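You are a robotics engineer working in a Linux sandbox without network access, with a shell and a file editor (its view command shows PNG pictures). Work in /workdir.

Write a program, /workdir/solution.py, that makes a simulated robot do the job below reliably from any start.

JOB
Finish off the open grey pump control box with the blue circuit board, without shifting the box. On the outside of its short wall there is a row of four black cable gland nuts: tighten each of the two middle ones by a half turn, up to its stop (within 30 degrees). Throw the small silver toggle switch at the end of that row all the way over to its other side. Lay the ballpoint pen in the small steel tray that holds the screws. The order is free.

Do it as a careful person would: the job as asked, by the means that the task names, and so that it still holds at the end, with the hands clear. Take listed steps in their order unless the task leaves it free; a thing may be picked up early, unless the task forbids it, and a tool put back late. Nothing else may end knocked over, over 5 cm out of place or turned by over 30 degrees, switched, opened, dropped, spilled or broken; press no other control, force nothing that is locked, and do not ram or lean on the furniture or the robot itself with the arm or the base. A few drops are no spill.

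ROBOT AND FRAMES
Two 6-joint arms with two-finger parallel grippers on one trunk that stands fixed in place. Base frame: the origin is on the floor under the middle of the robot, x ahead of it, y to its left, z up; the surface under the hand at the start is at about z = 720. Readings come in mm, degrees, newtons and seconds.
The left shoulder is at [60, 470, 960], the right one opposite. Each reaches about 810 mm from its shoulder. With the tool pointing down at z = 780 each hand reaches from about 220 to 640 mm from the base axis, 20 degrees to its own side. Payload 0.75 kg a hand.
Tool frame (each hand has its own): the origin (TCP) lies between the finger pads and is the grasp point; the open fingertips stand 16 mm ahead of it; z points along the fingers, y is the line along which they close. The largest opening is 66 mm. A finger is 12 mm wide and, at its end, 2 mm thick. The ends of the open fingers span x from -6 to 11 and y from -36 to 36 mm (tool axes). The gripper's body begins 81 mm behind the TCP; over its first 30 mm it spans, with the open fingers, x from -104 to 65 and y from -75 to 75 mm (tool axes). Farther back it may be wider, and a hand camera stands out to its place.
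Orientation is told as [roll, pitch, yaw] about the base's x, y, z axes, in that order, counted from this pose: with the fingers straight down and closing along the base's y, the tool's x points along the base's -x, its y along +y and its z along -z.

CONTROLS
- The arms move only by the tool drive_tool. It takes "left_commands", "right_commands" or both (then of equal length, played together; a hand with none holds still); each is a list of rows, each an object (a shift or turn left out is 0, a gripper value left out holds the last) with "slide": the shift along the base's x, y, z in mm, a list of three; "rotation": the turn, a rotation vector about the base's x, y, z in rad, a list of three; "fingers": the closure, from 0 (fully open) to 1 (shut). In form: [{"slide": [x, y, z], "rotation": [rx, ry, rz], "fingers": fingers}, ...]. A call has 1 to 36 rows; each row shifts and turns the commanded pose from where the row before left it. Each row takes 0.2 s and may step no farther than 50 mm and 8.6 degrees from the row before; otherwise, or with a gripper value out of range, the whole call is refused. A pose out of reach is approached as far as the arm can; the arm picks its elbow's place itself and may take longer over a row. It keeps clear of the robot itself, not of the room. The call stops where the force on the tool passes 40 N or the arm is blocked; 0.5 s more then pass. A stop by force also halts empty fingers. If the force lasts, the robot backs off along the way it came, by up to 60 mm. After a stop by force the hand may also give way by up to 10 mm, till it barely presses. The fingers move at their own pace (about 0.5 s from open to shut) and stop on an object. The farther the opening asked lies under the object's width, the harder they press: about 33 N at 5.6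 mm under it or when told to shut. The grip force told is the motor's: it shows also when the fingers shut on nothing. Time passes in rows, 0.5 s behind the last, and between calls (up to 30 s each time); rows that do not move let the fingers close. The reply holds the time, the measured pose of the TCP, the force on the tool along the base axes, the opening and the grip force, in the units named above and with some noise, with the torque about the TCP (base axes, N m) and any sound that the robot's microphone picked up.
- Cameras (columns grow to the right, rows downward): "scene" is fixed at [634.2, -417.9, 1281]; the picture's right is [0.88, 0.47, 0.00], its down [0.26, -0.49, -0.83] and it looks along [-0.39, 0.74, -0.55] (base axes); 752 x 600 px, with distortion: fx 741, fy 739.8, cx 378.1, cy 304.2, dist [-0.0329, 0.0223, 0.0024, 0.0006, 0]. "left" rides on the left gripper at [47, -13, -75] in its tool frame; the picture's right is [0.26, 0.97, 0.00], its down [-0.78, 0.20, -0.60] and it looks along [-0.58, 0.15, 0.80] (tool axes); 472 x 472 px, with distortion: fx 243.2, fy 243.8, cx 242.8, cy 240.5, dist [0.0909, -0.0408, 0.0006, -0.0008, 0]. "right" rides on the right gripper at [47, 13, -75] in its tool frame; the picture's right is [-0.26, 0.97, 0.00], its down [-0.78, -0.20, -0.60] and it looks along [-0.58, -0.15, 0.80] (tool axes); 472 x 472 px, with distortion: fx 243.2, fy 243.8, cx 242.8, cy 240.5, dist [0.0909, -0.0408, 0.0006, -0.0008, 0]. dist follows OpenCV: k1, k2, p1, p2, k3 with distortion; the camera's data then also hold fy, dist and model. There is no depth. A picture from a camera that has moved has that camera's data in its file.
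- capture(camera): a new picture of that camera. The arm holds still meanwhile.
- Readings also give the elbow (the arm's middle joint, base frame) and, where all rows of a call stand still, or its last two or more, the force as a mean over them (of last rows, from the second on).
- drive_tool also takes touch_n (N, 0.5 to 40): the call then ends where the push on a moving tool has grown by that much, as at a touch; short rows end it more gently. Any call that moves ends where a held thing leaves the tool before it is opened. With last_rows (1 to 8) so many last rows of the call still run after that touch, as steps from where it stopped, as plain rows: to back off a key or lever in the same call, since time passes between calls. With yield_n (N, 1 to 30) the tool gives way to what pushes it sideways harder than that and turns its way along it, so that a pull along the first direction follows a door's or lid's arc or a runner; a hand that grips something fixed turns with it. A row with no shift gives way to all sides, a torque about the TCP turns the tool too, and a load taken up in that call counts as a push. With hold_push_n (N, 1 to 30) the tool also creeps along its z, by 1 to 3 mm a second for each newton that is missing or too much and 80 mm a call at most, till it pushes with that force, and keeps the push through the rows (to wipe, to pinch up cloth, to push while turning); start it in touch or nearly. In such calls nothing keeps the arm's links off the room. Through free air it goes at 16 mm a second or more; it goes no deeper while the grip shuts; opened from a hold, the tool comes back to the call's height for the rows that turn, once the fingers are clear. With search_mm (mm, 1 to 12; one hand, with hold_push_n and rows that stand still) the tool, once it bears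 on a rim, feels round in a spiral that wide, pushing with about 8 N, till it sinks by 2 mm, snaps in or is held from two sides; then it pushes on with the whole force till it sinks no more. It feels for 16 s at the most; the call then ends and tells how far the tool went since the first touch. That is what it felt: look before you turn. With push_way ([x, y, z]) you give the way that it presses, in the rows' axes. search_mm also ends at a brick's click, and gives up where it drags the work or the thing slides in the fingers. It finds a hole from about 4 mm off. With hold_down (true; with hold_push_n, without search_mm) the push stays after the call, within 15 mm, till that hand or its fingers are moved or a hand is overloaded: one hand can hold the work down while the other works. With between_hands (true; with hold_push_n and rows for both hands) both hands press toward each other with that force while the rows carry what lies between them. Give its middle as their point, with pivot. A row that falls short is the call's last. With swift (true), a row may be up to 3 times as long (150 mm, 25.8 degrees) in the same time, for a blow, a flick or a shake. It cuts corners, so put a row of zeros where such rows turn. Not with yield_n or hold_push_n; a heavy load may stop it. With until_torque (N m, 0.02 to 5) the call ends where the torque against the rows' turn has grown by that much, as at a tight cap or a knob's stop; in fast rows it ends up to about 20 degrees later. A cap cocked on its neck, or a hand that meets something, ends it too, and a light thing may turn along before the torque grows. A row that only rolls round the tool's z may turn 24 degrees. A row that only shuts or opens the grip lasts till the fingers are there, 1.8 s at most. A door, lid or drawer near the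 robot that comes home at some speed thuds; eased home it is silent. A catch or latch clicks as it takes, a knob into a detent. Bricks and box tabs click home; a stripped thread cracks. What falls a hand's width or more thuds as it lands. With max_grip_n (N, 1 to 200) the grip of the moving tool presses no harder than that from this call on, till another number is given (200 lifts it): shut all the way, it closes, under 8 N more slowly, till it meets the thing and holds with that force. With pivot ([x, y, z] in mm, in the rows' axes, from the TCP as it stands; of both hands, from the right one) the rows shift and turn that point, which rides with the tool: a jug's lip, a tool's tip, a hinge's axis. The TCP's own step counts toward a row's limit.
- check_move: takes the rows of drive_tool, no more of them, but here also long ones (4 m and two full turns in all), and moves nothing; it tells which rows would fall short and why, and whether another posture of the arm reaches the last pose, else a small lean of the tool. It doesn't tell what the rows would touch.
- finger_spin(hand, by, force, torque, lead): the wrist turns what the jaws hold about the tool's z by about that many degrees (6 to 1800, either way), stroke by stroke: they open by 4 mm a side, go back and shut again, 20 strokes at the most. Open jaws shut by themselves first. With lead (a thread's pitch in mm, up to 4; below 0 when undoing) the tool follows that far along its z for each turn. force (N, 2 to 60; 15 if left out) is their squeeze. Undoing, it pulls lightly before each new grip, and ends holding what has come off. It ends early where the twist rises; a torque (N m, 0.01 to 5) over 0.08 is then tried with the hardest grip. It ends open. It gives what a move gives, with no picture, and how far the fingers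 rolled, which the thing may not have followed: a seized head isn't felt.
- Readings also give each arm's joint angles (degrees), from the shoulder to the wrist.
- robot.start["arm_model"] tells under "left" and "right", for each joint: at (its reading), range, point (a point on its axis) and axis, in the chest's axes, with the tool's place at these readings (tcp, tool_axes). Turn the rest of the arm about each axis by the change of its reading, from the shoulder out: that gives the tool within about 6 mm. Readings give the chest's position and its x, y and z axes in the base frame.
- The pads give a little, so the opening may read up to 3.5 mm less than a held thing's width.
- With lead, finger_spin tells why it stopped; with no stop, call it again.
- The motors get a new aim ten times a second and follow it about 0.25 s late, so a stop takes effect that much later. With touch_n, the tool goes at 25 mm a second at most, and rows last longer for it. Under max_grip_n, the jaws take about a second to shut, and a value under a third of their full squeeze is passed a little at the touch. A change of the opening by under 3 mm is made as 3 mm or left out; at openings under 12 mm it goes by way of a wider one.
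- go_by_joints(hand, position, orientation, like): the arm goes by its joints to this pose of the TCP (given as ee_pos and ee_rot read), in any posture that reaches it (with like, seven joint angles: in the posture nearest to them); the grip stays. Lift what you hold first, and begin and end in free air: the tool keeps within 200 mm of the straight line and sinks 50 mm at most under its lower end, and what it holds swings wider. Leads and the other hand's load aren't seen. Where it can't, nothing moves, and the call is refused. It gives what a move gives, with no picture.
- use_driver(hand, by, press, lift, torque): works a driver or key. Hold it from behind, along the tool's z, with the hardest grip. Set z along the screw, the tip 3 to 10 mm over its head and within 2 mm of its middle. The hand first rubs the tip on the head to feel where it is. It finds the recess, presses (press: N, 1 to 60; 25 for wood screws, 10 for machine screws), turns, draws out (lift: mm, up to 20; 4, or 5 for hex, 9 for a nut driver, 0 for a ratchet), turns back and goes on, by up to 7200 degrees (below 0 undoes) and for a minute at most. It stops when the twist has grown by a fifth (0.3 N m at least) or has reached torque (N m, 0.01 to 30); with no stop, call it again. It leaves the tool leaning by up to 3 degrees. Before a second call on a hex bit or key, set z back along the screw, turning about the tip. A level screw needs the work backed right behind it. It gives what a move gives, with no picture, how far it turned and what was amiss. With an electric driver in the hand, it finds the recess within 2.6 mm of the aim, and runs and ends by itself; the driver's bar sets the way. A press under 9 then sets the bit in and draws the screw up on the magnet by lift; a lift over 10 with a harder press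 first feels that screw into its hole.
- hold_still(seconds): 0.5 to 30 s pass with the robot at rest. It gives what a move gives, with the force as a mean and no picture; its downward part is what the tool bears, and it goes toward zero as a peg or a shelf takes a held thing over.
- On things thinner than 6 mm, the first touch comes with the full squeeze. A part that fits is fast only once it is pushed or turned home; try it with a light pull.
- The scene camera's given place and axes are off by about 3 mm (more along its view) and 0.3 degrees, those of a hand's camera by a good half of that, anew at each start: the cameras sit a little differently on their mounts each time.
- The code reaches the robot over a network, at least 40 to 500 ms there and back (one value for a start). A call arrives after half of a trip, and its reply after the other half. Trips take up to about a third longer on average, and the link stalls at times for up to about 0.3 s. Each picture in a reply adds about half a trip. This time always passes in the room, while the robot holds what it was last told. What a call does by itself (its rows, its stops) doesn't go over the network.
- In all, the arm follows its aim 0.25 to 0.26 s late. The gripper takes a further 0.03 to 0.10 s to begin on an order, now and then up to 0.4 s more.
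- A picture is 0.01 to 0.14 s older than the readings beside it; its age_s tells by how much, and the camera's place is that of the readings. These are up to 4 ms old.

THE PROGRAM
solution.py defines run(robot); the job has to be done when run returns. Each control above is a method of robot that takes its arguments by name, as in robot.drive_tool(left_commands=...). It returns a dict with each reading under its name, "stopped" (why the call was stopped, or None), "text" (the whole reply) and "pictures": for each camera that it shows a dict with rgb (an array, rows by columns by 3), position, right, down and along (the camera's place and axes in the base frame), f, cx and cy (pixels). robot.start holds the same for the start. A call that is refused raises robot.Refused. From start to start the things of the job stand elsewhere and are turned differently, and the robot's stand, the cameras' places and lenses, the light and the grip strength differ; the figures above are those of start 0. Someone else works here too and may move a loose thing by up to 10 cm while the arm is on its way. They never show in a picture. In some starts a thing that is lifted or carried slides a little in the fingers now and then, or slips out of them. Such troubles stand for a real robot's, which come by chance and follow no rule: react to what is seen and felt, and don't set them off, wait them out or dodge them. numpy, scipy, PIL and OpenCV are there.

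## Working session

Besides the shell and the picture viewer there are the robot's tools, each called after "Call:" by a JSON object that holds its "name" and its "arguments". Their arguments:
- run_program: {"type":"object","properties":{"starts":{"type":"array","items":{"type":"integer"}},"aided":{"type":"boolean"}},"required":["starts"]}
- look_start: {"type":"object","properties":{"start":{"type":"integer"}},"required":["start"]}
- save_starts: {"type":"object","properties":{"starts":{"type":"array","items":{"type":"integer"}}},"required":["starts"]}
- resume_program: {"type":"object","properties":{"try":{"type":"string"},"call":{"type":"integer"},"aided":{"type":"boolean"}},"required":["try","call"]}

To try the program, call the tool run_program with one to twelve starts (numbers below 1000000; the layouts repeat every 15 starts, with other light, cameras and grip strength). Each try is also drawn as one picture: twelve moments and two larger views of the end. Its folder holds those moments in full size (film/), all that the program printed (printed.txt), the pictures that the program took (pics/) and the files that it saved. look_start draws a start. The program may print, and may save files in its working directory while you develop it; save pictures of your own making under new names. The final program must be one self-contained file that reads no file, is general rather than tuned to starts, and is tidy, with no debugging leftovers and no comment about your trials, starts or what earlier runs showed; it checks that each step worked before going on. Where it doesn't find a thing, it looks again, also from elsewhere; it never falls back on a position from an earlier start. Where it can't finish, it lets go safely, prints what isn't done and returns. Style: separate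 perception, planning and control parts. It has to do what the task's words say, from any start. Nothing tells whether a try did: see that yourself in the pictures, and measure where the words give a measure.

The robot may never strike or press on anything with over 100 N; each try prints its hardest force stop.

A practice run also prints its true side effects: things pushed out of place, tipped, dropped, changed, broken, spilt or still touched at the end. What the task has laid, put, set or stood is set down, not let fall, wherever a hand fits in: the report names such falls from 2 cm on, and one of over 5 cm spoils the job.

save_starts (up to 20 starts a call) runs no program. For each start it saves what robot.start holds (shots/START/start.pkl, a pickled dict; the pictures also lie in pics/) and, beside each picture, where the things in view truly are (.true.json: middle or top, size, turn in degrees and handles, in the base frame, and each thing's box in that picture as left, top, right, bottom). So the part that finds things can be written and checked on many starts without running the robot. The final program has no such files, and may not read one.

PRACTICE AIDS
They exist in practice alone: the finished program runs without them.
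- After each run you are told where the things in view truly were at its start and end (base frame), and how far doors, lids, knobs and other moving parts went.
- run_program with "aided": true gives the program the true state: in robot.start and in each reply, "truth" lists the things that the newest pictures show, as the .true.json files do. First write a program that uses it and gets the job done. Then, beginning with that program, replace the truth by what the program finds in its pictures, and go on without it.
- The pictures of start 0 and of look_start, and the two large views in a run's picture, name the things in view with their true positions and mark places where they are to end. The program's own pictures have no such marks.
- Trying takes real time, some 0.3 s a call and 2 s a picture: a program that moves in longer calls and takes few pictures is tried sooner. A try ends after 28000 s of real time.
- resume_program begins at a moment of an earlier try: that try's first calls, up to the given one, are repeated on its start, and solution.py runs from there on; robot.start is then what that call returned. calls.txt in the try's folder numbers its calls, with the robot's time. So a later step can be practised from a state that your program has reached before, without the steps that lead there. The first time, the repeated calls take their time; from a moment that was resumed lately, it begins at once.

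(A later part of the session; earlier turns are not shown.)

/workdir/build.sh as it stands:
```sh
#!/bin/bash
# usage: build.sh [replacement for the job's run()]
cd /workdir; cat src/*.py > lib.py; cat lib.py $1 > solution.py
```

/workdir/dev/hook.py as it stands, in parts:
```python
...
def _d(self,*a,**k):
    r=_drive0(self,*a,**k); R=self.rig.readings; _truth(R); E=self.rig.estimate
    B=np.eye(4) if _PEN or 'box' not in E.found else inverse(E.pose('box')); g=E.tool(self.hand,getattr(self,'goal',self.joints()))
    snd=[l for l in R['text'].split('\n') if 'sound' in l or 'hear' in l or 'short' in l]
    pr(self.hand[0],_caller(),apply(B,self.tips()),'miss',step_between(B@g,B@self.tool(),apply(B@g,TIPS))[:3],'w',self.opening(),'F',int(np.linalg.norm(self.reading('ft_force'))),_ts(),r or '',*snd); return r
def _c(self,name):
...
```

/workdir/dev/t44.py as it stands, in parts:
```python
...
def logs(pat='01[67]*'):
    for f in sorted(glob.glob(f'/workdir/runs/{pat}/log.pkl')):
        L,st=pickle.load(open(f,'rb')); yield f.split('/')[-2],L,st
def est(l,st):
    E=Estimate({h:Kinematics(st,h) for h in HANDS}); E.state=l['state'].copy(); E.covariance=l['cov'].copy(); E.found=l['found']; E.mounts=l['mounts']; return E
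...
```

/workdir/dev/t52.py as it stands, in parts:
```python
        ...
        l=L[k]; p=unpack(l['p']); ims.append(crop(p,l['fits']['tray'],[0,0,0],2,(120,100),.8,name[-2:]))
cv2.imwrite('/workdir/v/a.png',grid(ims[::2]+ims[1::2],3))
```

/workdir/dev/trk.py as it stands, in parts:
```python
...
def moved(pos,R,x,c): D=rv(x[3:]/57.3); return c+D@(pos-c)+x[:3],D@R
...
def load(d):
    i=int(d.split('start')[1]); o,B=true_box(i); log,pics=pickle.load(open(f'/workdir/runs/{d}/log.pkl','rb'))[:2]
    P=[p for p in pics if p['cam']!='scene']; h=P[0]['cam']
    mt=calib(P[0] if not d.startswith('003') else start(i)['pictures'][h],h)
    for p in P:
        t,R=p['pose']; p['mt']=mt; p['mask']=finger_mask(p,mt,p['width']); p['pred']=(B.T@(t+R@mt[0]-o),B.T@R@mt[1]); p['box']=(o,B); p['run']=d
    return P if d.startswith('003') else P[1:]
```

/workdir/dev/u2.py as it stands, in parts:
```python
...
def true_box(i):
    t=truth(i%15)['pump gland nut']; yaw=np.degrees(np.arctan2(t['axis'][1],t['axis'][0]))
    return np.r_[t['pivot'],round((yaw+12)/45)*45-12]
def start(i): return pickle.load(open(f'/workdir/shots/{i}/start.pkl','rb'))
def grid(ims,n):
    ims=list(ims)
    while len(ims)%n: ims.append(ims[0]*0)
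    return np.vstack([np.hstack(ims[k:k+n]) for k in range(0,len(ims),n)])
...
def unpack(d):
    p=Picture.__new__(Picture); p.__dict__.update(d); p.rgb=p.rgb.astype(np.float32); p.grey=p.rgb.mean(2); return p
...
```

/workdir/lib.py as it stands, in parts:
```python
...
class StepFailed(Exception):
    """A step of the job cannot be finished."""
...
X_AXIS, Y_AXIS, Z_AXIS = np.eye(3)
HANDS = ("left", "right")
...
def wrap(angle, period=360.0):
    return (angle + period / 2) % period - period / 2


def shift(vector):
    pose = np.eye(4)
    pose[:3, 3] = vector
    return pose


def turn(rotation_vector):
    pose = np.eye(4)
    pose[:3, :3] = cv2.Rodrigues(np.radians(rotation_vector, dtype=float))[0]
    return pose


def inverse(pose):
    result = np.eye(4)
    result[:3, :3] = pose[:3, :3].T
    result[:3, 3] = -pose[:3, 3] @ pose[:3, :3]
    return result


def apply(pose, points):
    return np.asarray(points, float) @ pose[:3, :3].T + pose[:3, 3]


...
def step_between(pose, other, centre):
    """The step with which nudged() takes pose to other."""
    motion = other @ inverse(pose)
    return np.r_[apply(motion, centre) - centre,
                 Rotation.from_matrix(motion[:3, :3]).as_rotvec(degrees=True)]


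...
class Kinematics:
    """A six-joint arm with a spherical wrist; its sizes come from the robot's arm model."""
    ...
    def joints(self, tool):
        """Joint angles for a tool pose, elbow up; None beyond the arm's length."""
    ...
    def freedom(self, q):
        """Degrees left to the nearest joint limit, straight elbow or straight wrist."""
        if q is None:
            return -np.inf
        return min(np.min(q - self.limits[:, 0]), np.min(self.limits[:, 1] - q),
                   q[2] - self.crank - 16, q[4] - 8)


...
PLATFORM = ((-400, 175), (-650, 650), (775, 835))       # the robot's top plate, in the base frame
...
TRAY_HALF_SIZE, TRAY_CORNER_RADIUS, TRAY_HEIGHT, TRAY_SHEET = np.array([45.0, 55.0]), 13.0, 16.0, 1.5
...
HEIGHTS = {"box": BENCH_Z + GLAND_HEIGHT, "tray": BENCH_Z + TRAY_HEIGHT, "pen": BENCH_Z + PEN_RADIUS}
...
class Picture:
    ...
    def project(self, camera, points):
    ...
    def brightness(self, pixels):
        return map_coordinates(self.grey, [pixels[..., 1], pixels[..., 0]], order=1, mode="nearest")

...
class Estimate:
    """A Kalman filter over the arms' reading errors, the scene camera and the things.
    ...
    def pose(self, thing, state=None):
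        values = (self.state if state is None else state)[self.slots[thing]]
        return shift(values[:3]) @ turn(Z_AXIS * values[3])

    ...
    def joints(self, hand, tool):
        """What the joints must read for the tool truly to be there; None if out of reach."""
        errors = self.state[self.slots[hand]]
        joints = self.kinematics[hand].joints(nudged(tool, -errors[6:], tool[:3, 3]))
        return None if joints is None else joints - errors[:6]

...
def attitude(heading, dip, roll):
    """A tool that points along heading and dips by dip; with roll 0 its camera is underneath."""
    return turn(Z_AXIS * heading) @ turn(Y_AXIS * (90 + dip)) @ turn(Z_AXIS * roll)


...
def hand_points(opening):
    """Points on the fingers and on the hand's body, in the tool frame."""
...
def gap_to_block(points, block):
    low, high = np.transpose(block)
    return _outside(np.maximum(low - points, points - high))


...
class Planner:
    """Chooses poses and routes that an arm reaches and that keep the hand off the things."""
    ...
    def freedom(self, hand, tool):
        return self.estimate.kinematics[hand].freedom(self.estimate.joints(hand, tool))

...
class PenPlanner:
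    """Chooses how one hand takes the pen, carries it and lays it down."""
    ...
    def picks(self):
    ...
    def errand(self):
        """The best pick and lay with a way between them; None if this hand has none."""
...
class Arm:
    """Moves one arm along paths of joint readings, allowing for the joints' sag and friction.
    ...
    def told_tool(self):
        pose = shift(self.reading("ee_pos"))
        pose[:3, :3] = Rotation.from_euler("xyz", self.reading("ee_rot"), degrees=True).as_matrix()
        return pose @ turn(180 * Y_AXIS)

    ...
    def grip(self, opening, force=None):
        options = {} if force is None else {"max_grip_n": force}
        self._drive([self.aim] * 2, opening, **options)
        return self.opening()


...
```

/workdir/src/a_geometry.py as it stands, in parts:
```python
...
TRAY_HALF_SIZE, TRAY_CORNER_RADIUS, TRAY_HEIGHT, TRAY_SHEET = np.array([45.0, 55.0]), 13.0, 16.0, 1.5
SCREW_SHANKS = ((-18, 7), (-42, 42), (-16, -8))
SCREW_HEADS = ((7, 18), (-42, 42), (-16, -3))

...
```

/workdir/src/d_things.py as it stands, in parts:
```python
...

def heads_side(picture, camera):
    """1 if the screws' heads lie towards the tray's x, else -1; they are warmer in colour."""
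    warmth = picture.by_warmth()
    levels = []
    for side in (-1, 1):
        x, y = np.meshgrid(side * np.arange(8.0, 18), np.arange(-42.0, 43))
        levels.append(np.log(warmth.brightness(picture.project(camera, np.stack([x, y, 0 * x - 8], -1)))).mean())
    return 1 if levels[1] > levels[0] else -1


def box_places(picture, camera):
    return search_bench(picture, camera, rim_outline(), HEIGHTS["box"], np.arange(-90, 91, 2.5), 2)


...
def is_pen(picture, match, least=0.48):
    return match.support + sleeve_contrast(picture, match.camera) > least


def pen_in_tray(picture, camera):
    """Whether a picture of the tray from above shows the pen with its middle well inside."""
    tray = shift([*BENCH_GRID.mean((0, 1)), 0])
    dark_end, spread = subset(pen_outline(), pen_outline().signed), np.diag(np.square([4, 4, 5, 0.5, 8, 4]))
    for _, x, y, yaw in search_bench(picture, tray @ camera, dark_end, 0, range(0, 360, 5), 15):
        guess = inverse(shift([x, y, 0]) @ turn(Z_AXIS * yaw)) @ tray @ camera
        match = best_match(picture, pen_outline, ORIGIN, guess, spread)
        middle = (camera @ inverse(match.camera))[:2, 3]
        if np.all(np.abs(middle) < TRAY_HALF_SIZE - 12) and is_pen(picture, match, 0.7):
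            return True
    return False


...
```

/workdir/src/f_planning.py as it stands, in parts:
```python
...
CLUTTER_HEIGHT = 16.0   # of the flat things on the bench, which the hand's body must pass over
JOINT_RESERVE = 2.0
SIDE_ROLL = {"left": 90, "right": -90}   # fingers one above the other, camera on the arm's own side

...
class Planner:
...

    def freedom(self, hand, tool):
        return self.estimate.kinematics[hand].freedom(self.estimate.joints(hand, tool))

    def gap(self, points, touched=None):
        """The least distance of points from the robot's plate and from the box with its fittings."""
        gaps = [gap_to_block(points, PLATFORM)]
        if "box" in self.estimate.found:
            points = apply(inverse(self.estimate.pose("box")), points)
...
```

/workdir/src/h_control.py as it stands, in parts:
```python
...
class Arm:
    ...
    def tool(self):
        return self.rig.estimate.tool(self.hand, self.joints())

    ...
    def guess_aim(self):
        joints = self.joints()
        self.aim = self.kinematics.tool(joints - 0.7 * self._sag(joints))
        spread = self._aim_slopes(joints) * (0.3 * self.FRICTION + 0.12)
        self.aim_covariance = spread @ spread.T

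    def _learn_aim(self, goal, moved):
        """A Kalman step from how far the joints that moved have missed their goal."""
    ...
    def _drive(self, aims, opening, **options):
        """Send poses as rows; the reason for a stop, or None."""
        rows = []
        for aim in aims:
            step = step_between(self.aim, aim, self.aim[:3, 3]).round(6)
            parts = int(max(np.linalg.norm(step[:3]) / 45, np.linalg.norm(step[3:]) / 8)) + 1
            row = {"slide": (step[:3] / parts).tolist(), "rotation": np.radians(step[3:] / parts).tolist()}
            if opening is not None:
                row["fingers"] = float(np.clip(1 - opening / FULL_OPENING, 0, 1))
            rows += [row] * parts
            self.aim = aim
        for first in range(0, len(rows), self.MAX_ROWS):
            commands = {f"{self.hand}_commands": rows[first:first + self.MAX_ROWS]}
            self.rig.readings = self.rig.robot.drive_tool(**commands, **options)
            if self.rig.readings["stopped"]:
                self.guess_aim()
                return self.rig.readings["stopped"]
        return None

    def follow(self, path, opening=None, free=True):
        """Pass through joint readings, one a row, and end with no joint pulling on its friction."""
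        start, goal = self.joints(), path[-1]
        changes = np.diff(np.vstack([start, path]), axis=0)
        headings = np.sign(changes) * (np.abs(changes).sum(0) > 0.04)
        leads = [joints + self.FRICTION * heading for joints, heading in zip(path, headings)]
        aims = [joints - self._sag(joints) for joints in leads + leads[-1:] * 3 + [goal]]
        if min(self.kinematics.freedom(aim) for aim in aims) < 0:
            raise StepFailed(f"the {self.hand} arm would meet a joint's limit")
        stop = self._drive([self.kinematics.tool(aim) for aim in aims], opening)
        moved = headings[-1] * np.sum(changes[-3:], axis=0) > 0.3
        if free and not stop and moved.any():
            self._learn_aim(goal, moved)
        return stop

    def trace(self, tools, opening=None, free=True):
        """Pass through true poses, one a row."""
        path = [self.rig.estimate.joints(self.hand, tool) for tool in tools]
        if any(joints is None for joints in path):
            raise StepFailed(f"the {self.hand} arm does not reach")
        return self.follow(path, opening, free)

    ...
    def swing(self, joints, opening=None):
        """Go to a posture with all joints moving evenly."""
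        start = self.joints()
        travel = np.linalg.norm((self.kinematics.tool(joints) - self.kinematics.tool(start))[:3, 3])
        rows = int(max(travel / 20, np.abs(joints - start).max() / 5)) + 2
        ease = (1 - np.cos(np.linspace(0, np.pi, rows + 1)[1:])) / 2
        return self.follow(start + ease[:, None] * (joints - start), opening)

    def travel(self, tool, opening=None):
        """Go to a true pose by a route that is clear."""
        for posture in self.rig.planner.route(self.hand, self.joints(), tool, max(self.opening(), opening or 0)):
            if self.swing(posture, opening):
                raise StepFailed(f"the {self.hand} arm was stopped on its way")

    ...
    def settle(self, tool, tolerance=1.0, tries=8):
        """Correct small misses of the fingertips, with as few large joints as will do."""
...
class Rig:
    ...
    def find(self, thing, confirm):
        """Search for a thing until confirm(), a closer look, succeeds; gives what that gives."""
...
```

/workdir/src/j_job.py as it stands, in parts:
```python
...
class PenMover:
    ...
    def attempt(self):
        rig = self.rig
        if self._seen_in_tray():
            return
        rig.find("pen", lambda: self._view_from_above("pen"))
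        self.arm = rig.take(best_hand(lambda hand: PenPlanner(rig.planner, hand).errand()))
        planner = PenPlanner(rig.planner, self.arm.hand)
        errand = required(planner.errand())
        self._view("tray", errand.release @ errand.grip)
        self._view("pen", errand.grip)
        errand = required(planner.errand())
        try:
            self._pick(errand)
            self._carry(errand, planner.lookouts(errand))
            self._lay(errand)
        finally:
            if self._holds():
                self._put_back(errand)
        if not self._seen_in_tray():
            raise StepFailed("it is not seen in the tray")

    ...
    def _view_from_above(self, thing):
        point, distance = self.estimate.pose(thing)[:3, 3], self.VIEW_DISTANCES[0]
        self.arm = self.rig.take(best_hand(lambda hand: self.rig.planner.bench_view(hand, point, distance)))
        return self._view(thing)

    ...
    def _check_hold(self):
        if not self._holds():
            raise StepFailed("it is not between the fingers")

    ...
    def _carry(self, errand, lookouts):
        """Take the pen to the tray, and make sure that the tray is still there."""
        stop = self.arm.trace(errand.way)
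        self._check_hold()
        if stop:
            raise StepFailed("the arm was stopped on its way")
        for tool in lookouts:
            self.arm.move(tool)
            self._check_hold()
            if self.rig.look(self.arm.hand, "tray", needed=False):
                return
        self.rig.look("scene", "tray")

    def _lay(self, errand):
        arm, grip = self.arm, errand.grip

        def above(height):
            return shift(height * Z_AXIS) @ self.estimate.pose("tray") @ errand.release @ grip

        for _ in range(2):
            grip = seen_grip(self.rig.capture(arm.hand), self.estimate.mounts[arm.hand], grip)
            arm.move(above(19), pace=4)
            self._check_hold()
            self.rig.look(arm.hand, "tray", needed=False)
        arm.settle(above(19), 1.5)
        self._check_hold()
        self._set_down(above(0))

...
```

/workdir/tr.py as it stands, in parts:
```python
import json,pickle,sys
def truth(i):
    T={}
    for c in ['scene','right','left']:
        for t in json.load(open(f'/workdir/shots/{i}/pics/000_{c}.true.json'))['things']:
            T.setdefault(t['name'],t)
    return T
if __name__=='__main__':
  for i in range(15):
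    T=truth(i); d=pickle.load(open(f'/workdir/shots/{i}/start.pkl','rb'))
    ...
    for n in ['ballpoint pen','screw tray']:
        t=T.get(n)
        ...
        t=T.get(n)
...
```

View /workdir/runs/018_start58/film/04_79s.png

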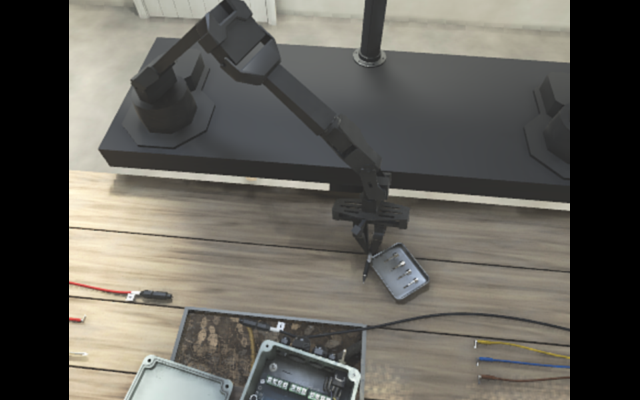

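```bash
cd /workdir && cat > dev/x7.py <<'E'

import re
def run(robot):
    np.set_printoptions(suppress=True,precision=0,linewidth=200)
    f=open('out.txt','w')
    class R: pass
    rig=R(); rig.robot=robot; rig.readings=robot.start
    rig.estimate=Estimate({h:Kinematics(robot.start,h) for h in HANDS})
    arm=Arm(rig,'right'); T0=arm.told_tool(); K=arm.kinematics
    first=True
    for y,z,dip in ((-200,736,90),(-200,736,70),(-100,770,65),(-200,800,90),(-100,800,45),(-200,850,90),(-100,860,45)):
        for roll in range(-180,180,30):
            T=shift([400,y,z])@attitude(0,dip,roll)
            if K.freedom(K.joints(T))<2: continue
            s=step_between(T0,T,T0[:3,3])
            rows=[{'slide':[s[0],s[1],0],'rotation':np.radians(s[3:]).tolist()},{'slide':[0,0,s[2]]}]+[{'slide':[-8,0,0]}]*34
            r=robot.check_move(right_commands=rows)
            if first: print({k:v for k,v in r.items() if k!='pictures'},file=f); first=False
            m=re.search(r'row (\d+): ([^;]*); short by ([\d.]+)',r['text'])
            if not m: print(y,z,dip,roll,'?',r['text'][:200],file=f); continue
            x=400-8*(int(m[1])-2); T=shift([x,y,z])@attitude(0,dip,roll)
            fi,bo=hand_points(66)
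            g=[gap_to_block(apply(T,bo[27*k:27*k+27]),PLATFORM) for k in range(4)]+[gap_to_block(apply(T,fi),PLATFORM)]
            print(y,z,dip,roll,'x',x,m[2][-14:],m[3],np.array(g),'free',round(K.freedom(K.joints(T)),1),file=f)
E
./build.sh "dev/x7.py"
```

```text
(no output)
```

Call:
{"name": "run_program", "arguments": {"starts": [58], "aided": true}}

```text
start 58: the program ran to its end; ended at 9 s after 83 calls; force stops 0; side effects: none; picture: runs/019_start58/film.png
truly, at the start (base frame, mm): ballpoint pen middle [227.0, -241.0, 724.0], turned -59.0 degrees; screw tray middle [361.0, 92.0, 728.0], turned 126.0 degrees; pump gland nut middle [542.0, -93.0, 767.0], turned to 0.0 degrees (shut 0.0, open 180.0); solar gland nut middle [552.0, -58.0, 767.0], turned to 0.0 degrees (shut 0.0, open 180.0); mode switch middle [556.0, -15.0, 784.0], turned to -25.0 degrees (shut -25.0, open 25.0); minus array plug middle [501.0, -180.0, 729.0], turned 171.0 degrees; plus array plug middle [468.0, -421.0, 729.0], turned 0.0 degrees; knurled cover screw middle [351.0, 89.0, 728.0], turned 175.0 degrees; knurled cover screw middle [369.0, 102.0, 728.0], turned 175.0 degrees; sensor gland nut middle [539.0, -124.0, 767.0], turned to 0.0 degrees (shut 0.0, open 180.0); knurled cover screw middle [332.0, 75.0, 728.0], turned 175.0 degrees; knurled cover screw middle [388.0, 116.0, 728.0], turned 175.0 degrees; TANK terminal screw middle [608.0, -141.0, 766.0], turned to 0.0 degrees (shut 0.0, open 360.0); black array lead middle [467.0, 182.0, 723.0]; COM2 terminal screw middle [610.0, -132.0, 766.0], turned to 0.0 degrees (shut 0.0, open 360.0); COM1 terminal screw middle [612.0, -123.0, 766.0], turned to 0.0 degrees (shut 0.0, open 360.0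)
truly, at the end (base frame, mm): ballpoint pen middle [227.0, -241.0, 724.0], turned -59.0 degrees; screw tray middle [361.0, 92.0, 728.0], turned 126.0 degrees; pump gland nut middle [542.0, -93.0, 767.0], turned to 0.0 degrees (shut 0.0, open 180.0); solar gland nut middle [552.0, -58.0, 767.0], turned to 0.0 degrees (shut 0.0, open 180.0); mode switch middle [556.0, -15.0, 784.0], turned to -25.0 degrees (shut -25.0, open 25.0); minus array plug middle [501.0, -180.0, 729.0], turned 171.0 degrees; plus array plug middle [468.0, -421.0, 729.0], turned 0.0 degrees; knurled cover screw middle [351.0, 89.0, 728.0], turned 175.0 degrees; knurled cover screw middle [369.0, 102.0, 728.0], turned 175.0 degrees; sensor gland nut middle [539.0, -124.0, 767.0], turned to 0.0 degrees (shut 0.0, open 180.0); knurled cover screw middle [332.0, 75.0, 728.0], turned 175.0 degrees; knurled cover screw middle [388.0, 116.0, 728.0], turned 175.0 degrees; TANK terminal screw middle [608.0, -141.0, 766.0], turned to 0.0 degrees (shut 0.0, open 360.0); black array lead middle [467.0, 182.0, 723.0]; COM2 terminal screw middle [610.0, -132.0, 766.0], turned to 0.0 degrees (shut 0.0, open 360.0); COM1 terminal screw middle [612.0, -123.0, 766.0], turned to 0.0 degrees (shut 0.0, open 360.0)
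truly, parts that move: pump gland nut turns from 0 (shut) to 180 (open) degrees: 0 at the start, 0 to 0 on the way, 0 at the end; solar gland nut turns from 0 (shut) to 180 (open) degrees: 0 at the start, 0 to 0 on the way, 0 at the end; mode switch turns from -25 (shut) to 25 (open) degrees: -25 at the start, -25 to -25 on the way, -25 at the end; sensor gland nut turns from 0 (shut) to 180 (open) degrees: 0 at the start, 0 to 0 on the way, 0 at the end; TANK terminal screw turns from 0 (shut) to 360 (open) degrees: 0 at the start, 0 to 0 on the way, 0 at the end; COM2 terminal screw turns from 0 (shut) to 360 (open) degrees: 0 at the start, 0 to 0 on the way, 0 at the end; COM1 terminal screw turns from 0 (shut) to 360 (open) degrees: 0 at the start, 0 to 0 on the way, 0 at the end
```

```bash
cd /workdir && head -1 runs/019_start58/out.txt | cut -c1-1200; tail -n +2 runs/019_start58/out.txt | cut -c1-100
```

```text
{'stopped': None, 'text': "right hand would fall short: row 26, 27, 28, 29, 30, 31, 32, 33, 34, 35, 36 (row 26: the arm would meet the robot's body; short by 7.0 mm and 0.0 degrees; no clear posture reaches the last pose from here)", 'right hand would fall short': "row 26, 27, 28, 29, 30, 31, 32, 33, 34, 35, 36 (row 26: the arm would meet the robot's body; short by 7.0 mm and 0.0 degrees; no clear posture reaches the last pose from here)", 'truth': [{'name': 'ballpoint pen', 'centre': [227.0, -241.0, 724.0], 'size': [138.0, 12.0, 10.0], 'yaw': -59.0, 'tilt': 22, 'foot_top_z': [717.0, 731.0]}, {'name': 'screw tray', 'centre': [361.0, 92.0, 728.0], 'size': [90.0, 110.0, 16.0], 'yaw': 126.0, 'tilt': 0, 'foot_top_z': [720.0, 736.0]}, {'name': 'pump gland nut', 'centre': [542.0, -93.0, 767.0], 'handles': [[545.0, -93.0, 767.0]], 'moves': 'turns', 'axis': [0.98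, -0.21, 0.0], 'pivot': [562.0, -97.0, 767.0], 'now': 0.0, 'shut_open': [0.0, 180.0]}, {'name': 'solar gland nut', 'centre': [552.0, -58.0, 767.0], 'handles': [[554.0, -59.0, 767.0]], 'moves': 'turns', 'axis': [0.98, -0.21, 0.0], 'pivot': [569.0, -62.0, 767.0], 'now': 0.0, 'shut_open': [0.0, 180.0]}, {'name': 'mode switch', 'centre
-200 736 90 -180 x 208 e robot's body 7.0 [ 5. -4. 63.  6. 12.] free 17.2
-200 736 90 -150 x 224 e robot's body 5.0 [-13.  -4.  61.   6.   2.] free 18.2
-200 736 90 -120 x 240 e robot's body 10.0 [-14.  -4.  56.  12.   4.] free 19.3
-200 736 90 -90 x 248 e robot's body 5.0 [-2. 51. 45. 34. 14.] free 19.9
-200 736 90 -60 x 240 e robot's body 10.0 [-14.  63.   8.  12.   5.] free 19.3
-200 736 90 -30 x 232 e robot's body 9.0 [ -5.  76. -13.   6.  11.] free 18.8
-200 736 90 0 x 240 e robot's body 4.0 [ 37. 100.   0.  26.  45.] free 19.3
-200 736 90 30 x 224 e robot's body 8.0 [-13.  68. -21.   6.   3.] free 18.2
-200 736 90 60 x 248 e robot's body 3.0 [-6. 71. 16. 19. 13.] free 19.9
-200 736 90 90 x 248 e robot's body 6.0 [-2. 51. 45. 34. 14.] free 19.9
-200 736 90 120 x 248 e robot's body 4.0 [-6. -0. 64. 19. 12.] free -0.2
-200 736 90 150 x 408  the shoulder) 7.0 [171. 128. 245. 178. 186.] free 2.8
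-200 736 70 -180 x 320 e robot's body 4.0 [ 83.  -3. 139.  69. 112.] free 13.5
-200 736 70 -150 x 312 e robot's body 5.0 [ 44.  -7. 114.  50.  81.] free 13.5
-200 736 70 -120 x 280 e robot's body 7.0 [-4. -3. 62. 18. 41.] free 13.7
-200 736 70 -90 x 272 e robot's body 9.0 [-9. 36. 36. 24. 36.] free 13.8
-200 736 70 -60 x 272 e robot's body 7.0 [-12.  56.   9.  10.  35.] free 13.8
-200 736 70 -30 x 256 e robot's body 10.0 [-12.  62. -19.  -6.  30.] free 14.1
-200 736 70 0 x 264 e robot's body 4.0 [27. 85. -6. 16. 58.] free 13.9
-200 736 70 30 x 256 e robot's body 4.0 [-12.  62. -19.  -6.  30.] free 14.1
-200 736 70 60 x 272 e robot's body 8.0 [-12.  56.   9.  10.  35.] free 2.2
-200 736 70 90 x 352  the shoulder) 9.0 [ 71. 112. 116.  94. 111.] free -3.4
-200 736 70 120 x 400  the shoulder) 159.0 [116. 110. 182. 123. 156.] free 13.3
-200 736 70 150 x 408  the shoulder) 11.0 [140.  89. 210. 130. 176.] free 15.6
-100 770 65 -180 x 320 e robot's body 6.0 [ 78.  -1. 135.  66. 110.] free 28.3
-100 770 65 -150 x 312 e robot's body 4.0 [ 38.  -5. 110.  44.  78.] free 28.4
-100 770 65 -120 x 280 e robot's body 5.0 [-5. -1. 59. 13. 33.] free 29.0
-100 770 65 -90 x 280 e robot's body 6.0 [-3. 46. 40. 28. 36.] free 29.0
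-100 770 65 -60 x 280 e robot's body 4.0 [-5. 67. 11. 13. 34.] free 29.0
-100 770 65 -30 x 264 e robot's body 6.0 [ -6.  73. -11.   7.  31.] free 29.4
-100 770 65 0 x 264 e robot's body 8.0 [26. 88. -6. 16. 55.] free 29.4
-100 770 65 30 x 256 e robot's body 6.0 [ -9.  65. -17.   7.  23.] free 29.6
-100 770 65 60 x 280 e robot's body 5.0 [-5. 67. 11. 13. 34.] free 12.0
-100 770 65 90 x 360  the shoulder) 10.0 [ 73. 118. 118. 105. 116.] free -4.6
-100 770 65 120 x 408  the shoulder) 6.0 [118. 113. 184. 130. 161.] free 15.9
-100 770 65 150 x 408  the shoulder) 34.0 [134.  82. 204. 130. 174.] free 29.1
-200 800 90 -180 x 192 e robot's body 4.0 [46. 60. 60. 70. -0.] free 28.6
-200 800 90 -150 x 208 e robot's body 11.0 [46. 60. 58. 70. -6.] free 29.2
-200 800 90 -120 x 224 e robot's body 8.0 [46. 60. 54. 70. -6.] free 29.9
-200 800 90 -90 x 224 e robot's body 8.0 [46. 66. 43. 71. -5.] free 29.9
-200 800 90 -60 x 224 e robot's body 9.0 [46. 76. 37. 70. -6.] free 29.9
-200 800 90 -30 x 216 e robot's body 3.0 [46. 85. 37. 70. -1.] free 29.6
-200 800 90 0 x 192 e robot's body 4.0 [46. 79. 37. 70. -0.] free 28.6
-200 800 90 30 x 216 e robot's body 4.0 [46. 85. 37. 70. -1.] free 29.6
-200 800 90 60 x 224 e robot's body 9.0 [46. 76. 37. 70. -6.] free 29.9
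-200 800 90 90 x 224 e robot's body 8.0 [46. 66. 43. 71. -5.] free 26.3
-200 800 90 120 x 232  the shoulder) 9.0 [46. 60. 60. 70.  1.] free -2.5
-200 800 90 150 x 408  the shoulder) 7.0 [177. 142. 248. 192. 186.] free 2.8
-100 800 45 -180 x 336 e robot's body 5.0 [ 71. -11. 125.  59. 119.] free 36.8
-100 800 45 -150 x 328 e robot's body 8.0 [ 37. -13. 101.  40.  92.] free 37.3
-100 800 45 -120 x 296 e robot's body 7.0 [-8. -5. 53.  8. 50.] free 38.6
-100 800 45 -90 x 296 e robot's body 4.0 [-5. 39. 34. 21. 52.] free 38.6
-100 800 45 -60 x 288 e robot's body 10.0 [-16.  54.   2.   1.  43.] free 38.8
-100 800 45 -30 x 272 e robot's body 10.0 [-12.  63. -14.   1.  37.] free 39.2
-100 800 45 0 x 280 e robot's body 3.0 [ 22.  85. -10.  11.  64.] free 39.0
-100 800 45 30 x 272 e robot's body 7.0 [-12.  63. -14.   1.  37.] free 13.2
-100 800 45 90 x 400  the shoulder) 177.0 [ 99. 123. 135.  95. 156.] free 23.8
-100 800 45 120 x 408  the shoulder) 27.0 [104.  86. 158.  87. 162.] free 32.6
-100 800 45 150 x 408  the shoulder) 46.0 [117.  64. 176.  87. 172.] free 32.6
-200 850 90 -180 ? every row is in reach
-200 850 90 -150 ? every row is in reach
-200 850 90 -120 ? every row is in reach
-200 850 90 -90 ? every row is in reach
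-200 850 90 -60 ? every row is in reach
-200 850 90 -30 ? every row is in reach
-200 850 90 0 ? every row is in reach
-200 850 90 30 ? every row is in reach
-200 850 90 60 ? every row is in reach
-200 850 90 90 ? every row is in reach
-200 850 90 120 x 232  the shoulder) 10.0 [ 96. 110.  99. 120.  22.] free -2.5
-200 850 90 150 x 408  the shoulder) 7.0 [196. 169. 260. 215. 193.] free 2.8
-100 860 45 -180 ? every row is in reach
-100 860 45 -150 ? every row is in reach
-100 860 45 -120 x 192 e robot's body 3.0 [26. 41. 69. 61. -5.] free 48.9
-100 860 45 -90 x 192 e robot's body 9.0 [29. 77. 56. 71. -7.] free 48.9
-100 860 45 -60 x 192 e robot's body 10.0 [26. 91. 36. 61. -7.] free 48.9
-100 860 45 -30 ? every row is in reach
-100 860 45 0 ? every row is in reach
-100 860 45 30 ? every row is in reach
-100 860 45 60 x 304  the shoulder) 9.0 [ 31. 109.  52.  63.  60.] free -3.2
-100 860 45 90 x 400  the shoulder) 118.0 [109. 155. 154. 140. 157.] free 12.4
-100 860 45 120 x 408  the shoulder) 27.0 [112. 110. 179. 130. 162.] free 35.9
-100 860 45 150 x 408  the shoulder) 46.0 [128.  79. 200. 130. 173.] free 35.9
```

```bash
cd /workdir/dev && cat u2.py; cat > t54.py <<'E'
from t44 import *
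ims=[];D=[]
for name,L,st in logs('01[5678]*'):
    c=[l for l in L if 'tray' in l['fits'] and '_view' in l['tag']]
    for l in c[:1]:
        p=unpack(l['p']); cam=l['fits']['tray']; E=est(l,st)
        yaw=E.state[37]; ty=l['truth']['screw tray']['yaw']
        flip=abs(wrap(yaw-ty))>90
        if flip: cam=turn(Z_AXIS*180)@cam
        X,Y=np.meshgrid(np.arange(-48,48,.4),np.arange(58,-58,-.4)); U=p.project(cam,np.stack([X,Y,0*X-8],-1)).astype(np.float32)
        im=cv2.remap(p.rgb,U,None,cv2.INTER_CUBIC).clip(0,255).astype(np.uint8)[:,:,::-1].copy()
        cv2.putText(im,name[2:]+' %d'%wrap(yaw-ty),(4,14),0,.45,(0,255,255),1); ims.append(im)
print(len(ims))
cv2.imwrite('/workdir/v/a.png',grid(ims[-24:],8))
E
python t54.py
```

```text
import sys,pickle,glob,os; sys.path.insert(0,'/workdir')
from lib import *
from tr import truth
np.set_printoptions(suppress=True,precision=2,linewidth=200)
def true_box(i):
    t=truth(i%15)['pump gland nut']; yaw=np.degrees(np.arctan2(t['axis'][1],t['axis'][0]))
    return np.r_[t['pivot'],round((yaw+12)/45)*45-12]
def start(i): return pickle.load(open(f'/workdir/shots/{i}/start.pkl','rb'))
def grid(ims,n):
    ims=list(ims)
    while len(ims)%n: ims.append(ims[0]*0)
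    return np.vstack([np.hstack(ims[k:k+n]) for k in range(0,len(ims),n)])
def draw(p,cam,ol,centre,z=2,half=(130,100),text=''):
    E,N,w=p.find_edges(cam,ol,2); U=p.project(cam,ol.points); c=p.project(cam,centre).astype(int)-half; c=np.clip(c,0,p.size-2*np.array(half))
    im=(255*(p.rgb[:,:,::-1]/255.)**.7).astype(np.uint8); im[p.covered>0,0]//=2
    im=cv2.resize(im[c[1]:c[1]+2*half[1],c[0]:c[0]+2*half[0]],None,fx=z,fy=z,interpolation=cv2.INTER_CUBIC)
    for u,e,ww in zip(U,E,w): cv2.circle(im,tuple(((u-c+.5)*z-.5).round().astype(int).tolist()),1 if z>1.2 else 0,(0,255,0) if ww>.3 and np.linalg.norm(u-e)<1 else (0,0,255),-1)
    cv2.putText(im,text,(4,16),0,.5,(0,255,255),1)
    return im
def unpack(d):
    p=Picture.__new__(Picture); p.__dict__.update(d); p.rgb=p.rgb.astype(np.float32); p.grey=p.rgb.mean(2); return p
def crop(p,cam,centre,z=3,half=(90,75),gamma=.55,text='',pts=None):
    c=p.project(cam,np.array(centre,float)).astype(int)-half; c=np.clip(c,0,p.size-2*np.array(half))
    im=(255*(p.rgb[:,:,::-1]/255.)**gamma).astype(np.uint8)
    im=cv2.resize(im[c[1]:c[1]+2*half[1],c[0]:c[0]+2*half[0]],None,fx=z,fy=z,interpolation=cv2.INTER_CUBIC)
    for k,P in enumerate(pts or []):
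        for u in p.project(cam,P): cv2.circle(im,tuple(((u-c+.5)*z-.5).round().astype(int).tolist()),1 if z>1.5 else 0,[(0,255,0),(0,0,255),(255,200,0),(255,0,255)][k%4],-1)
    cv2.putText(im,text,(4,16),0,.5,(0,255,255),1)
    return im
23
```

View /workdir/v/a.png

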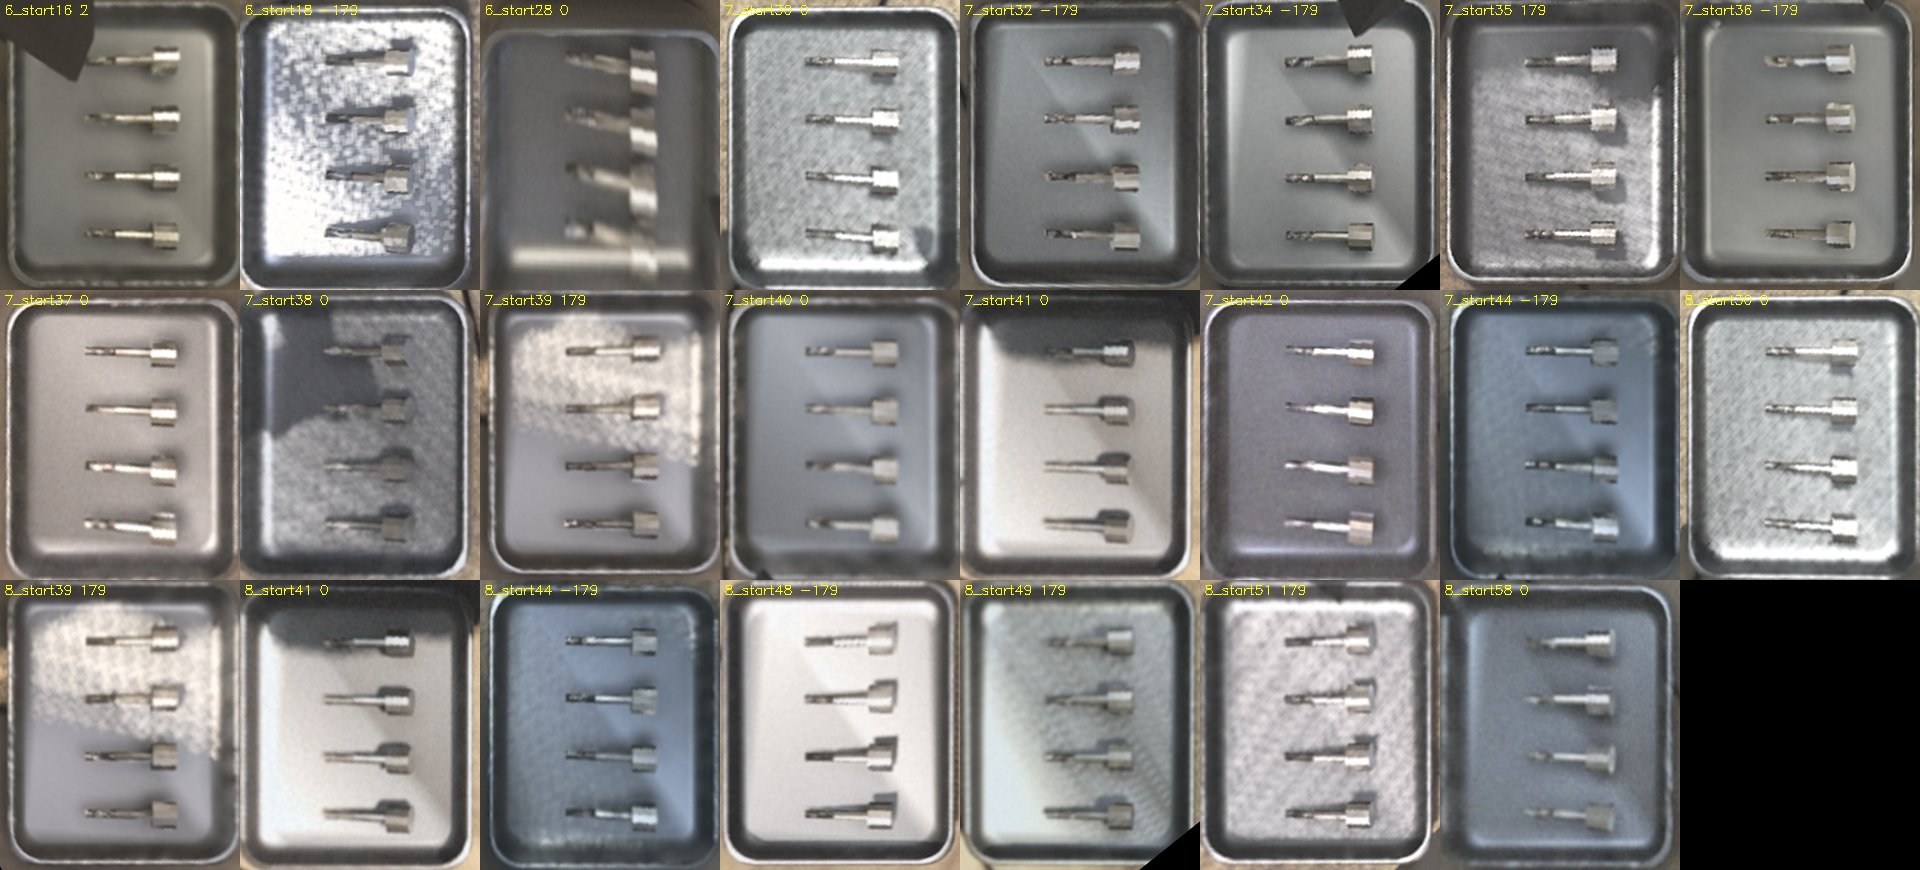

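```bash
cd /workdir && python - <<'E'
import re
def sub(f,a,b):
    s=open(f).read(); assert s.count(a)==1,(f,a,s.count(a)); open(f,'w').write(s.replace(a,b))
s=open('src/d_things.py').read()
i=s.index('def heads_side'); j=s.index('def box_places')
s=s[:i]+'''def heads_side(picture, camera):
    """1 if the screws' heads lie towards the tray's x, else -1: the side whose pattern repeats."""
    strengths = []
    for side in (-1, 1):
        y, across, x = np.meshgrid(SCREW_ROWS, np.arange(-10.0, 11), side * np.arange(16.0, 23), indexing="ij")
        points = np.stack([x, y + across, 0 * x - 8], axis=-1)
        levels = np.log(10 + picture.brightness(picture.project(camera, points))).mean(2)
        strengths.append(np.median(levels - levels.mean(1, keepdims=True), axis=0).std())
    return 1 if strengths[1] > strengths[0] else -1


'''+s[j:]
open('src/d_things.py','w').write(s)
sub('src/a_geometry.py','''SCREW_SHANKS = ((-18, 7), (-42, 42), (-16, -8))
SCREW_HEADS = ((7, 18), (-42, 42), (-16, -3))''','''SCREW_ROWS = (-34.5, -11.5, 11.5, 34.5)
SCREW_SHANKS = ((-16, 11), (-42, 42), (-16, -8))
SCREW_HEADS = ((11, 23), (-42, 42), (-16, -3))''')
E
./build.sh "" && cd dev && cat > t55.py <<'E'
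from t44 import *
import inspect,lib
src=inspect.getsource(lib.heads_side).replace('return 1 if strengths[1] > strengths[0] else -1','return strengths'); exec(src)
o=[]
for name,L,st in logs('01[5678]*'):
    for l in L:
        if 'tray' in l['fits'] and '_view' in l['tag']:
            p=unpack(l['p']); cam=l['fits']['tray']; yaw=l['state'][37]; ty=l['truth']['screw tray']['yaw']
            if abs(wrap(yaw-ty))>90: cam=turn(Z_AXIS*180)@cam
            s=heads_side(p,cam); o.append((round(s[1]/s[0],1),name[2:],round(s[0],3),round(s[1],3)))
o.sort(); print(len(o),o[:14],o[len(o)//2])
E
python t55.py
```

```text
97 [(np.float32(2.2), '7_start38', np.float32(0.045), np.float32(0.099)), (np.float32(2.7), '8_start41', np.float32(0.064), np.float32(0.173)), (np.float32(2.8), '7_start39', np.float32(0.078), np.float32(0.222)), (np.float32(3.0), '8_start48', np.float32(0.053), np.float32(0.159)), (np.float32(3.2), '7_start36', np.float32(0.039), np.float32(0.123)), (np.float32(3.3), '6_start18', np.float32(0.056), np.float32(0.185)), (np.float32(3.4), '8_start39', np.float32(0.046), np.float32(0.157)), (np.float32(3.5), '8_start49', np.float32(0.021), np.float32(0.074)), (np.float32(4.0), '8_start49', np.float32(0.046), np.float32(0.184)), (np.float32(4.1), '7_start38', np.float32(0.026), np.float32(0.106)), (np.float32(4.1), '8_start49', np.float32(0.02), np.float32(0.081)), (np.float32(4.5), '7_start34', np.float32(0.022), np.float32(0.101)), (np.float32(4.5), '7_start39', np.float32(0.035), np.float32(0.158)), (np.float32(4.7), '8_start44', np.float32(0.037), np.float32(0.175))] (np.float32(9.9), '6_start28', np.float32(0.031), np.float32(0.305))
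```

```bash
cd /workdir && cat > dev/ed.py <<'E'
def sub(f,a,b):
    f='/workdir/src/'+f; s=open(f).read(); assert s.count(a)==1,(f,a,s.count(a)); open(f,'w').write(s.replace(a,b))
E
cd dev && python - <<'E'
from ed import sub
sub('f_planning.py','''    def freedom(self, hand, tool):
        return self.estimate.kinematics[hand].freedom(self.estimate.joints(hand, tool))
''','''    def freedom(self, hand, tool):
        """Degrees left to the arm's limits; none where the robot would hold it off its own plate."""
        kinematics, joints = self.estimate.kinematics[hand], self.estimate.joints(hand, tool)
        if joints is None or gap_to_block(apply(kinematics.tool(joints), hand_points(0)[1]), PLATFORM) < PLATE_RESERVE:
            return -np.inf
        return kinematics.freedom(joints)
''')
sub('f_planning.py','''JOINT_RESERVE = 2.0
''','''JOINT_RESERVE, PLATE_RESERVE = 2.0, 14.0
''')
sub('h_control.py','''            if self.rig.readings["stopped"]:
                self.guess_aim()
                return self.rig.readings["stopped"]
        return None
''','''            if self.rig.readings["stopped"] or "out of reach" in self.rig.readings["text"]:
                self.guess_aim()
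                return False
        return True
''')
sub('h_control.py','''"""Send poses as rows; the reason for a stop, or None."""''','''"""Send poses as rows; whether all of them were played."""''')
sub('h_control.py','''        stop = self._drive([self.kinematics.tool(aim) for aim in aims], opening)
''','''        arrived = self._drive([self.kinematics.tool(aim) for aim in aims], opening)
''')
sub('h_control.py','''        if free and not stop and moved.any():
            self._learn_aim(goal, moved)
        return stop
''','''        if free and arrived and moved.any():
            self._learn_aim(goal, moved)
        return arrived
''')
sub('h_control.py','''            if self.swing(posture, opening):''','''            if not self.swing(posture, opening):''')
sub('j_job.py','''        stop = self.arm.trace(errand.way)
        self._check_hold()
        if stop:''','''        arrived = self.arm.trace(errand.way)
        self._check_hold()
        if not arrived:''')
sub('j_job.py','''        arm.settle(above(19), 1.5)
        self._check_hold()
''','''        if not arm.settle(above(19), 1.5):
            raise StepFailed("the hand does not come to rest over the tray")
        self._check_hold()
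''')
sub('j_job.py','''        rig.find("pen", lambda: self._view_from_above("pen"))
''','''        rig.find("pen", lambda: self._view_from_above("pen"))
        if self.touched and well_inside(inverse(self.estimate.pose("tray")) @ self.estimate.pose("pen")):
            return
''')
sub('d_things.py','''def pen_in_tray(picture, camera):
    """Whether a picture of the tray from above shows the pen with its middle well inside."""
''','''def well_inside(pen):
    """Whether a pen, given in the tray's frame, has its middle well inside the rim."""
    return np.all(np.abs(pen[:2, 3]) < TRAY_HALF_SIZE - 12)


def pen_in_tray(picture, camera):
    """Whether a picture of the tray from above shows the pen in it."""
''')
sub('d_things.py','''        middle = (camera @ inverse(match.camera))[:2, 3]
        if np.all(np.abs(middle) < TRAY_HALF_SIZE - 12) and is_pen(picture, match, 0.7):''','''        if well_inside(camera @ inverse(match.camera)) and is_pen(picture, match, 0.7):''')
E
cd .. && ./build.sh "" && cat dev/t40.py
```

```text
from u2 import *
import time
from multiprocessing import Pool
S=start(0)
def f(a):
    i,k=a; rng=np.random.default_rng(i*100+k); T=truth(i)
    E=Estimate({h:Kinematics(S,h) for h in HANDS}); E.place('box',true_box(i),[1]*4)
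    v={n:np.r_[T[m]['centre'][:2],HEIGHTS[n],T[m]['yaw']] for n,m in (('pen','ballpoint pen'),('tray','screw tray'))}
    if k:
        n=['pen','tray'][k%2]; an=rng.uniform(0,6.3); v[n][:2]+=rng.uniform(40,100)*np.r_[np.cos(an),np.sin(an)]; v[n][0]=max(v[n][0],{'pen':220,'tray':245}[n]); v[n][3]+=rng.uniform(-30,30)
        for h in HANDS: E.state[E.slots[h]]=rng.normal(size=12)*E.ARM_SPREAD*.7
    for n in v: E.place(n,v[n],[1]*4)
    o=[]; t=time.time()
    for h in HANDS:
        e=PenPlanner(Planner(E),h).errand()
        if e: o.append('%s m%d rake%d lean%d>%d z%.0f'%(h[0],e.merit,np.degrees(np.arcsin(e.pick.grip[0,2])),e.pick.lean,e.lay.roll+e.pick.lean,e.lay.rest[2,3]))
        else: o.append('%s none(%d)'%(h[0],len(list(PenPlanner(Planner(E),h).picks()))))
    return i,k,v['pen'][[0,1,3]].astype(int),v['tray'][[0,1,3]].astype(int),o,round(time.time()-t,1)
if __name__=='__main__':
    K=Kinematics(S,'left'); print(K.upper,K.fore,K.hand,K.limits.ravel())
    R=Pool(2).map(f,[(i,k) for i in range(15) for k in range(9)])
    for r in R:
        if r[1]==0 or all('none' in o for o in r[4]): print(*r)
```

```bash
cd /workdir/dev && cat > t40.py <<'E'
from u2 import *
import time
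from multiprocessing import Pool
S=start(0)
M=pickle.load(open('/workdir/runs/018_start58/log.pkl','rb'))[0][-1]['mounts']
def put(E,n,v): E.state[E.slots[n]]=v; E.found.add(n)
def f(a):
    i,k=a; rng=np.random.default_rng(i*100+k); T=truth(i)
    E=Estimate({h:Kinematics(S,h) for h in HANDS}); put(E,'box',true_box(i)); E.mounts=M
    v={n:np.r_[T[m]['centre'][:2],HEIGHTS[n],T[m]['yaw']] for n,m in (('pen','ballpoint pen'),('tray','screw tray'))}
    if k>2:
        n=['pen','tray'][k%2]; an=rng.uniform(0,6.3); v[n][:2]+=rng.uniform(40,100)*np.r_[np.cos(an),np.sin(an)]; v[n][0]=max(v[n][0],{'pen':220,'tray':245}[n]); v[n][3]+=rng.uniform(-30,30)
    if k:
        for h in HANDS: E.state[E.slots[h]]=rng.normal(size=12)*E.ARM_SPREAD*.8
    for n in v: put(E,n,v[n])
    o=[]; t=time.time()
    for h in HANDS:
        e=PenPlanner(Planner(E),h).errand()
        if e: o.append('%s m%d rake%d lean%d z%.0f'%(h[0],e.merit,np.degrees(np.arcsin(e.grip[0,2])),np.degrees(np.arcsin(e.grip[1,2])),e.release[2,3]))
        else: o.append('%s none(%d)'%(h[0],len(list(PenPlanner(Planner(E),h).picks()))))
    return i,k,v['pen'][[0,1,3]].astype(int),v['tray'][[0,1,3]].astype(int),o,round(time.time()-t,1)
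if __name__=='__main__':
    R=Pool(2).map(f,[(i,k) for i in range(15) for k in range(9)])
    for r in R:
        if r[1]==0 or all('none' in o for o in r[4]): print(*r)
E
time OMP_NUM_THREADS=1 python t40.py
```

```text
0 0 [414  47 154] [382 266  27] ['l m133 rake0 lean0 z1', 'r none(18)'] 4.0
1 0 [ 379 -136  147] [338 103 121] ['l m60 rake-30 lean12 z1', 'r m125 rake20 lean0 z1'] 3.0
2 0 [ 327   12 -173] [354 229 -28] ['l m134 rake0 lean0 z1', 'r none(45)'] 4.3
3 0 [ 269 -158  -24] [ 264  174 -150] ['l none(0)', 'r m71 rake-40 lean0 z1'] 0.6
3 1 [ 269 -158  -24] [ 264  174 -150] ['l none(0)', 'r none(46)'] 0.8
3 3 [ 269 -158  -24] [ 278  237 -131] ['l none(0)', 'r none(44)'] 0.8
4 0 [ 564 -188   41] [ 319   46 -167] ['l none(0)', 'r m129 rake10 lean0 z2'] 1.5
5 0 [ 378 -176  139] [382 -39 -20] ['l none(0)', 'r m134 rake0 lean0 z1'] 4.5
6 0 [223 -68  53] [ 345  100 -178] ['l m81 rake-29 lean12 z1', 'r m85 rake-29 lean12 z1'] 0.9
7 0 [ 250   -7 -112] [281 183  31] ['l m119 rake19 lean-6 z1', 'r none(12)'] 1.5
7 8 [220  20 -87] [281 183  31] ['l none(0)', 'r none(0)'] 0.4
8 0 [282  59 -16] [506  45 121] ['l m122 rake-9 lean0 z2', 'r m68 rake-30 lean6 z1'] 1.5
9 0 [ 284 -172  -23] [275 100 -78] ['l none(0)', 'r m122 rake0 lean0 z4'] 1.0
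10 0 [ 351 -136  103] [418 122   1] ['l m104 rake-29 lean0 z1', 'r m99 rake29 lean0 z2'] 1.9
11 0 [ 284 -137  -65] [247  62 113] ['l m104 rake30 lean-6 z1', 'r m133 rake0 lean0 z1'] 2.0
11 8 [ 220 -105  -83] [247  62 113] ['l none(0)', 'r none(0)'] 0.4
12 0 [356 -64  74] [350  91  61] ['l m120 rake-19 lean-6 z1', 'r m126 rake10 lean0 z1'] 3.5
13 0 [ 227 -241  -59] [361  92 126] ['l none(0)', 'r m83 rake-19 lean-13 z1'] 0.7
14 0 [ 252 -107  -17] [252  58 -16] ['l m76 rake0 lean-14 z2', 'r m119 rake-19 lean0 z2'] 1.0
real	2m30.844s
user	4m40.358s
sys	0m0.162s
```

```bash
cd /workdir && sed -i "s/_ts(),r or '',\*snd)/_ts(),'' if r else 'stopped %s'%R['stopped'],*snd)/" dev/hook.py && ./build.sh dev/hook.py
```

```text
(no output)
```

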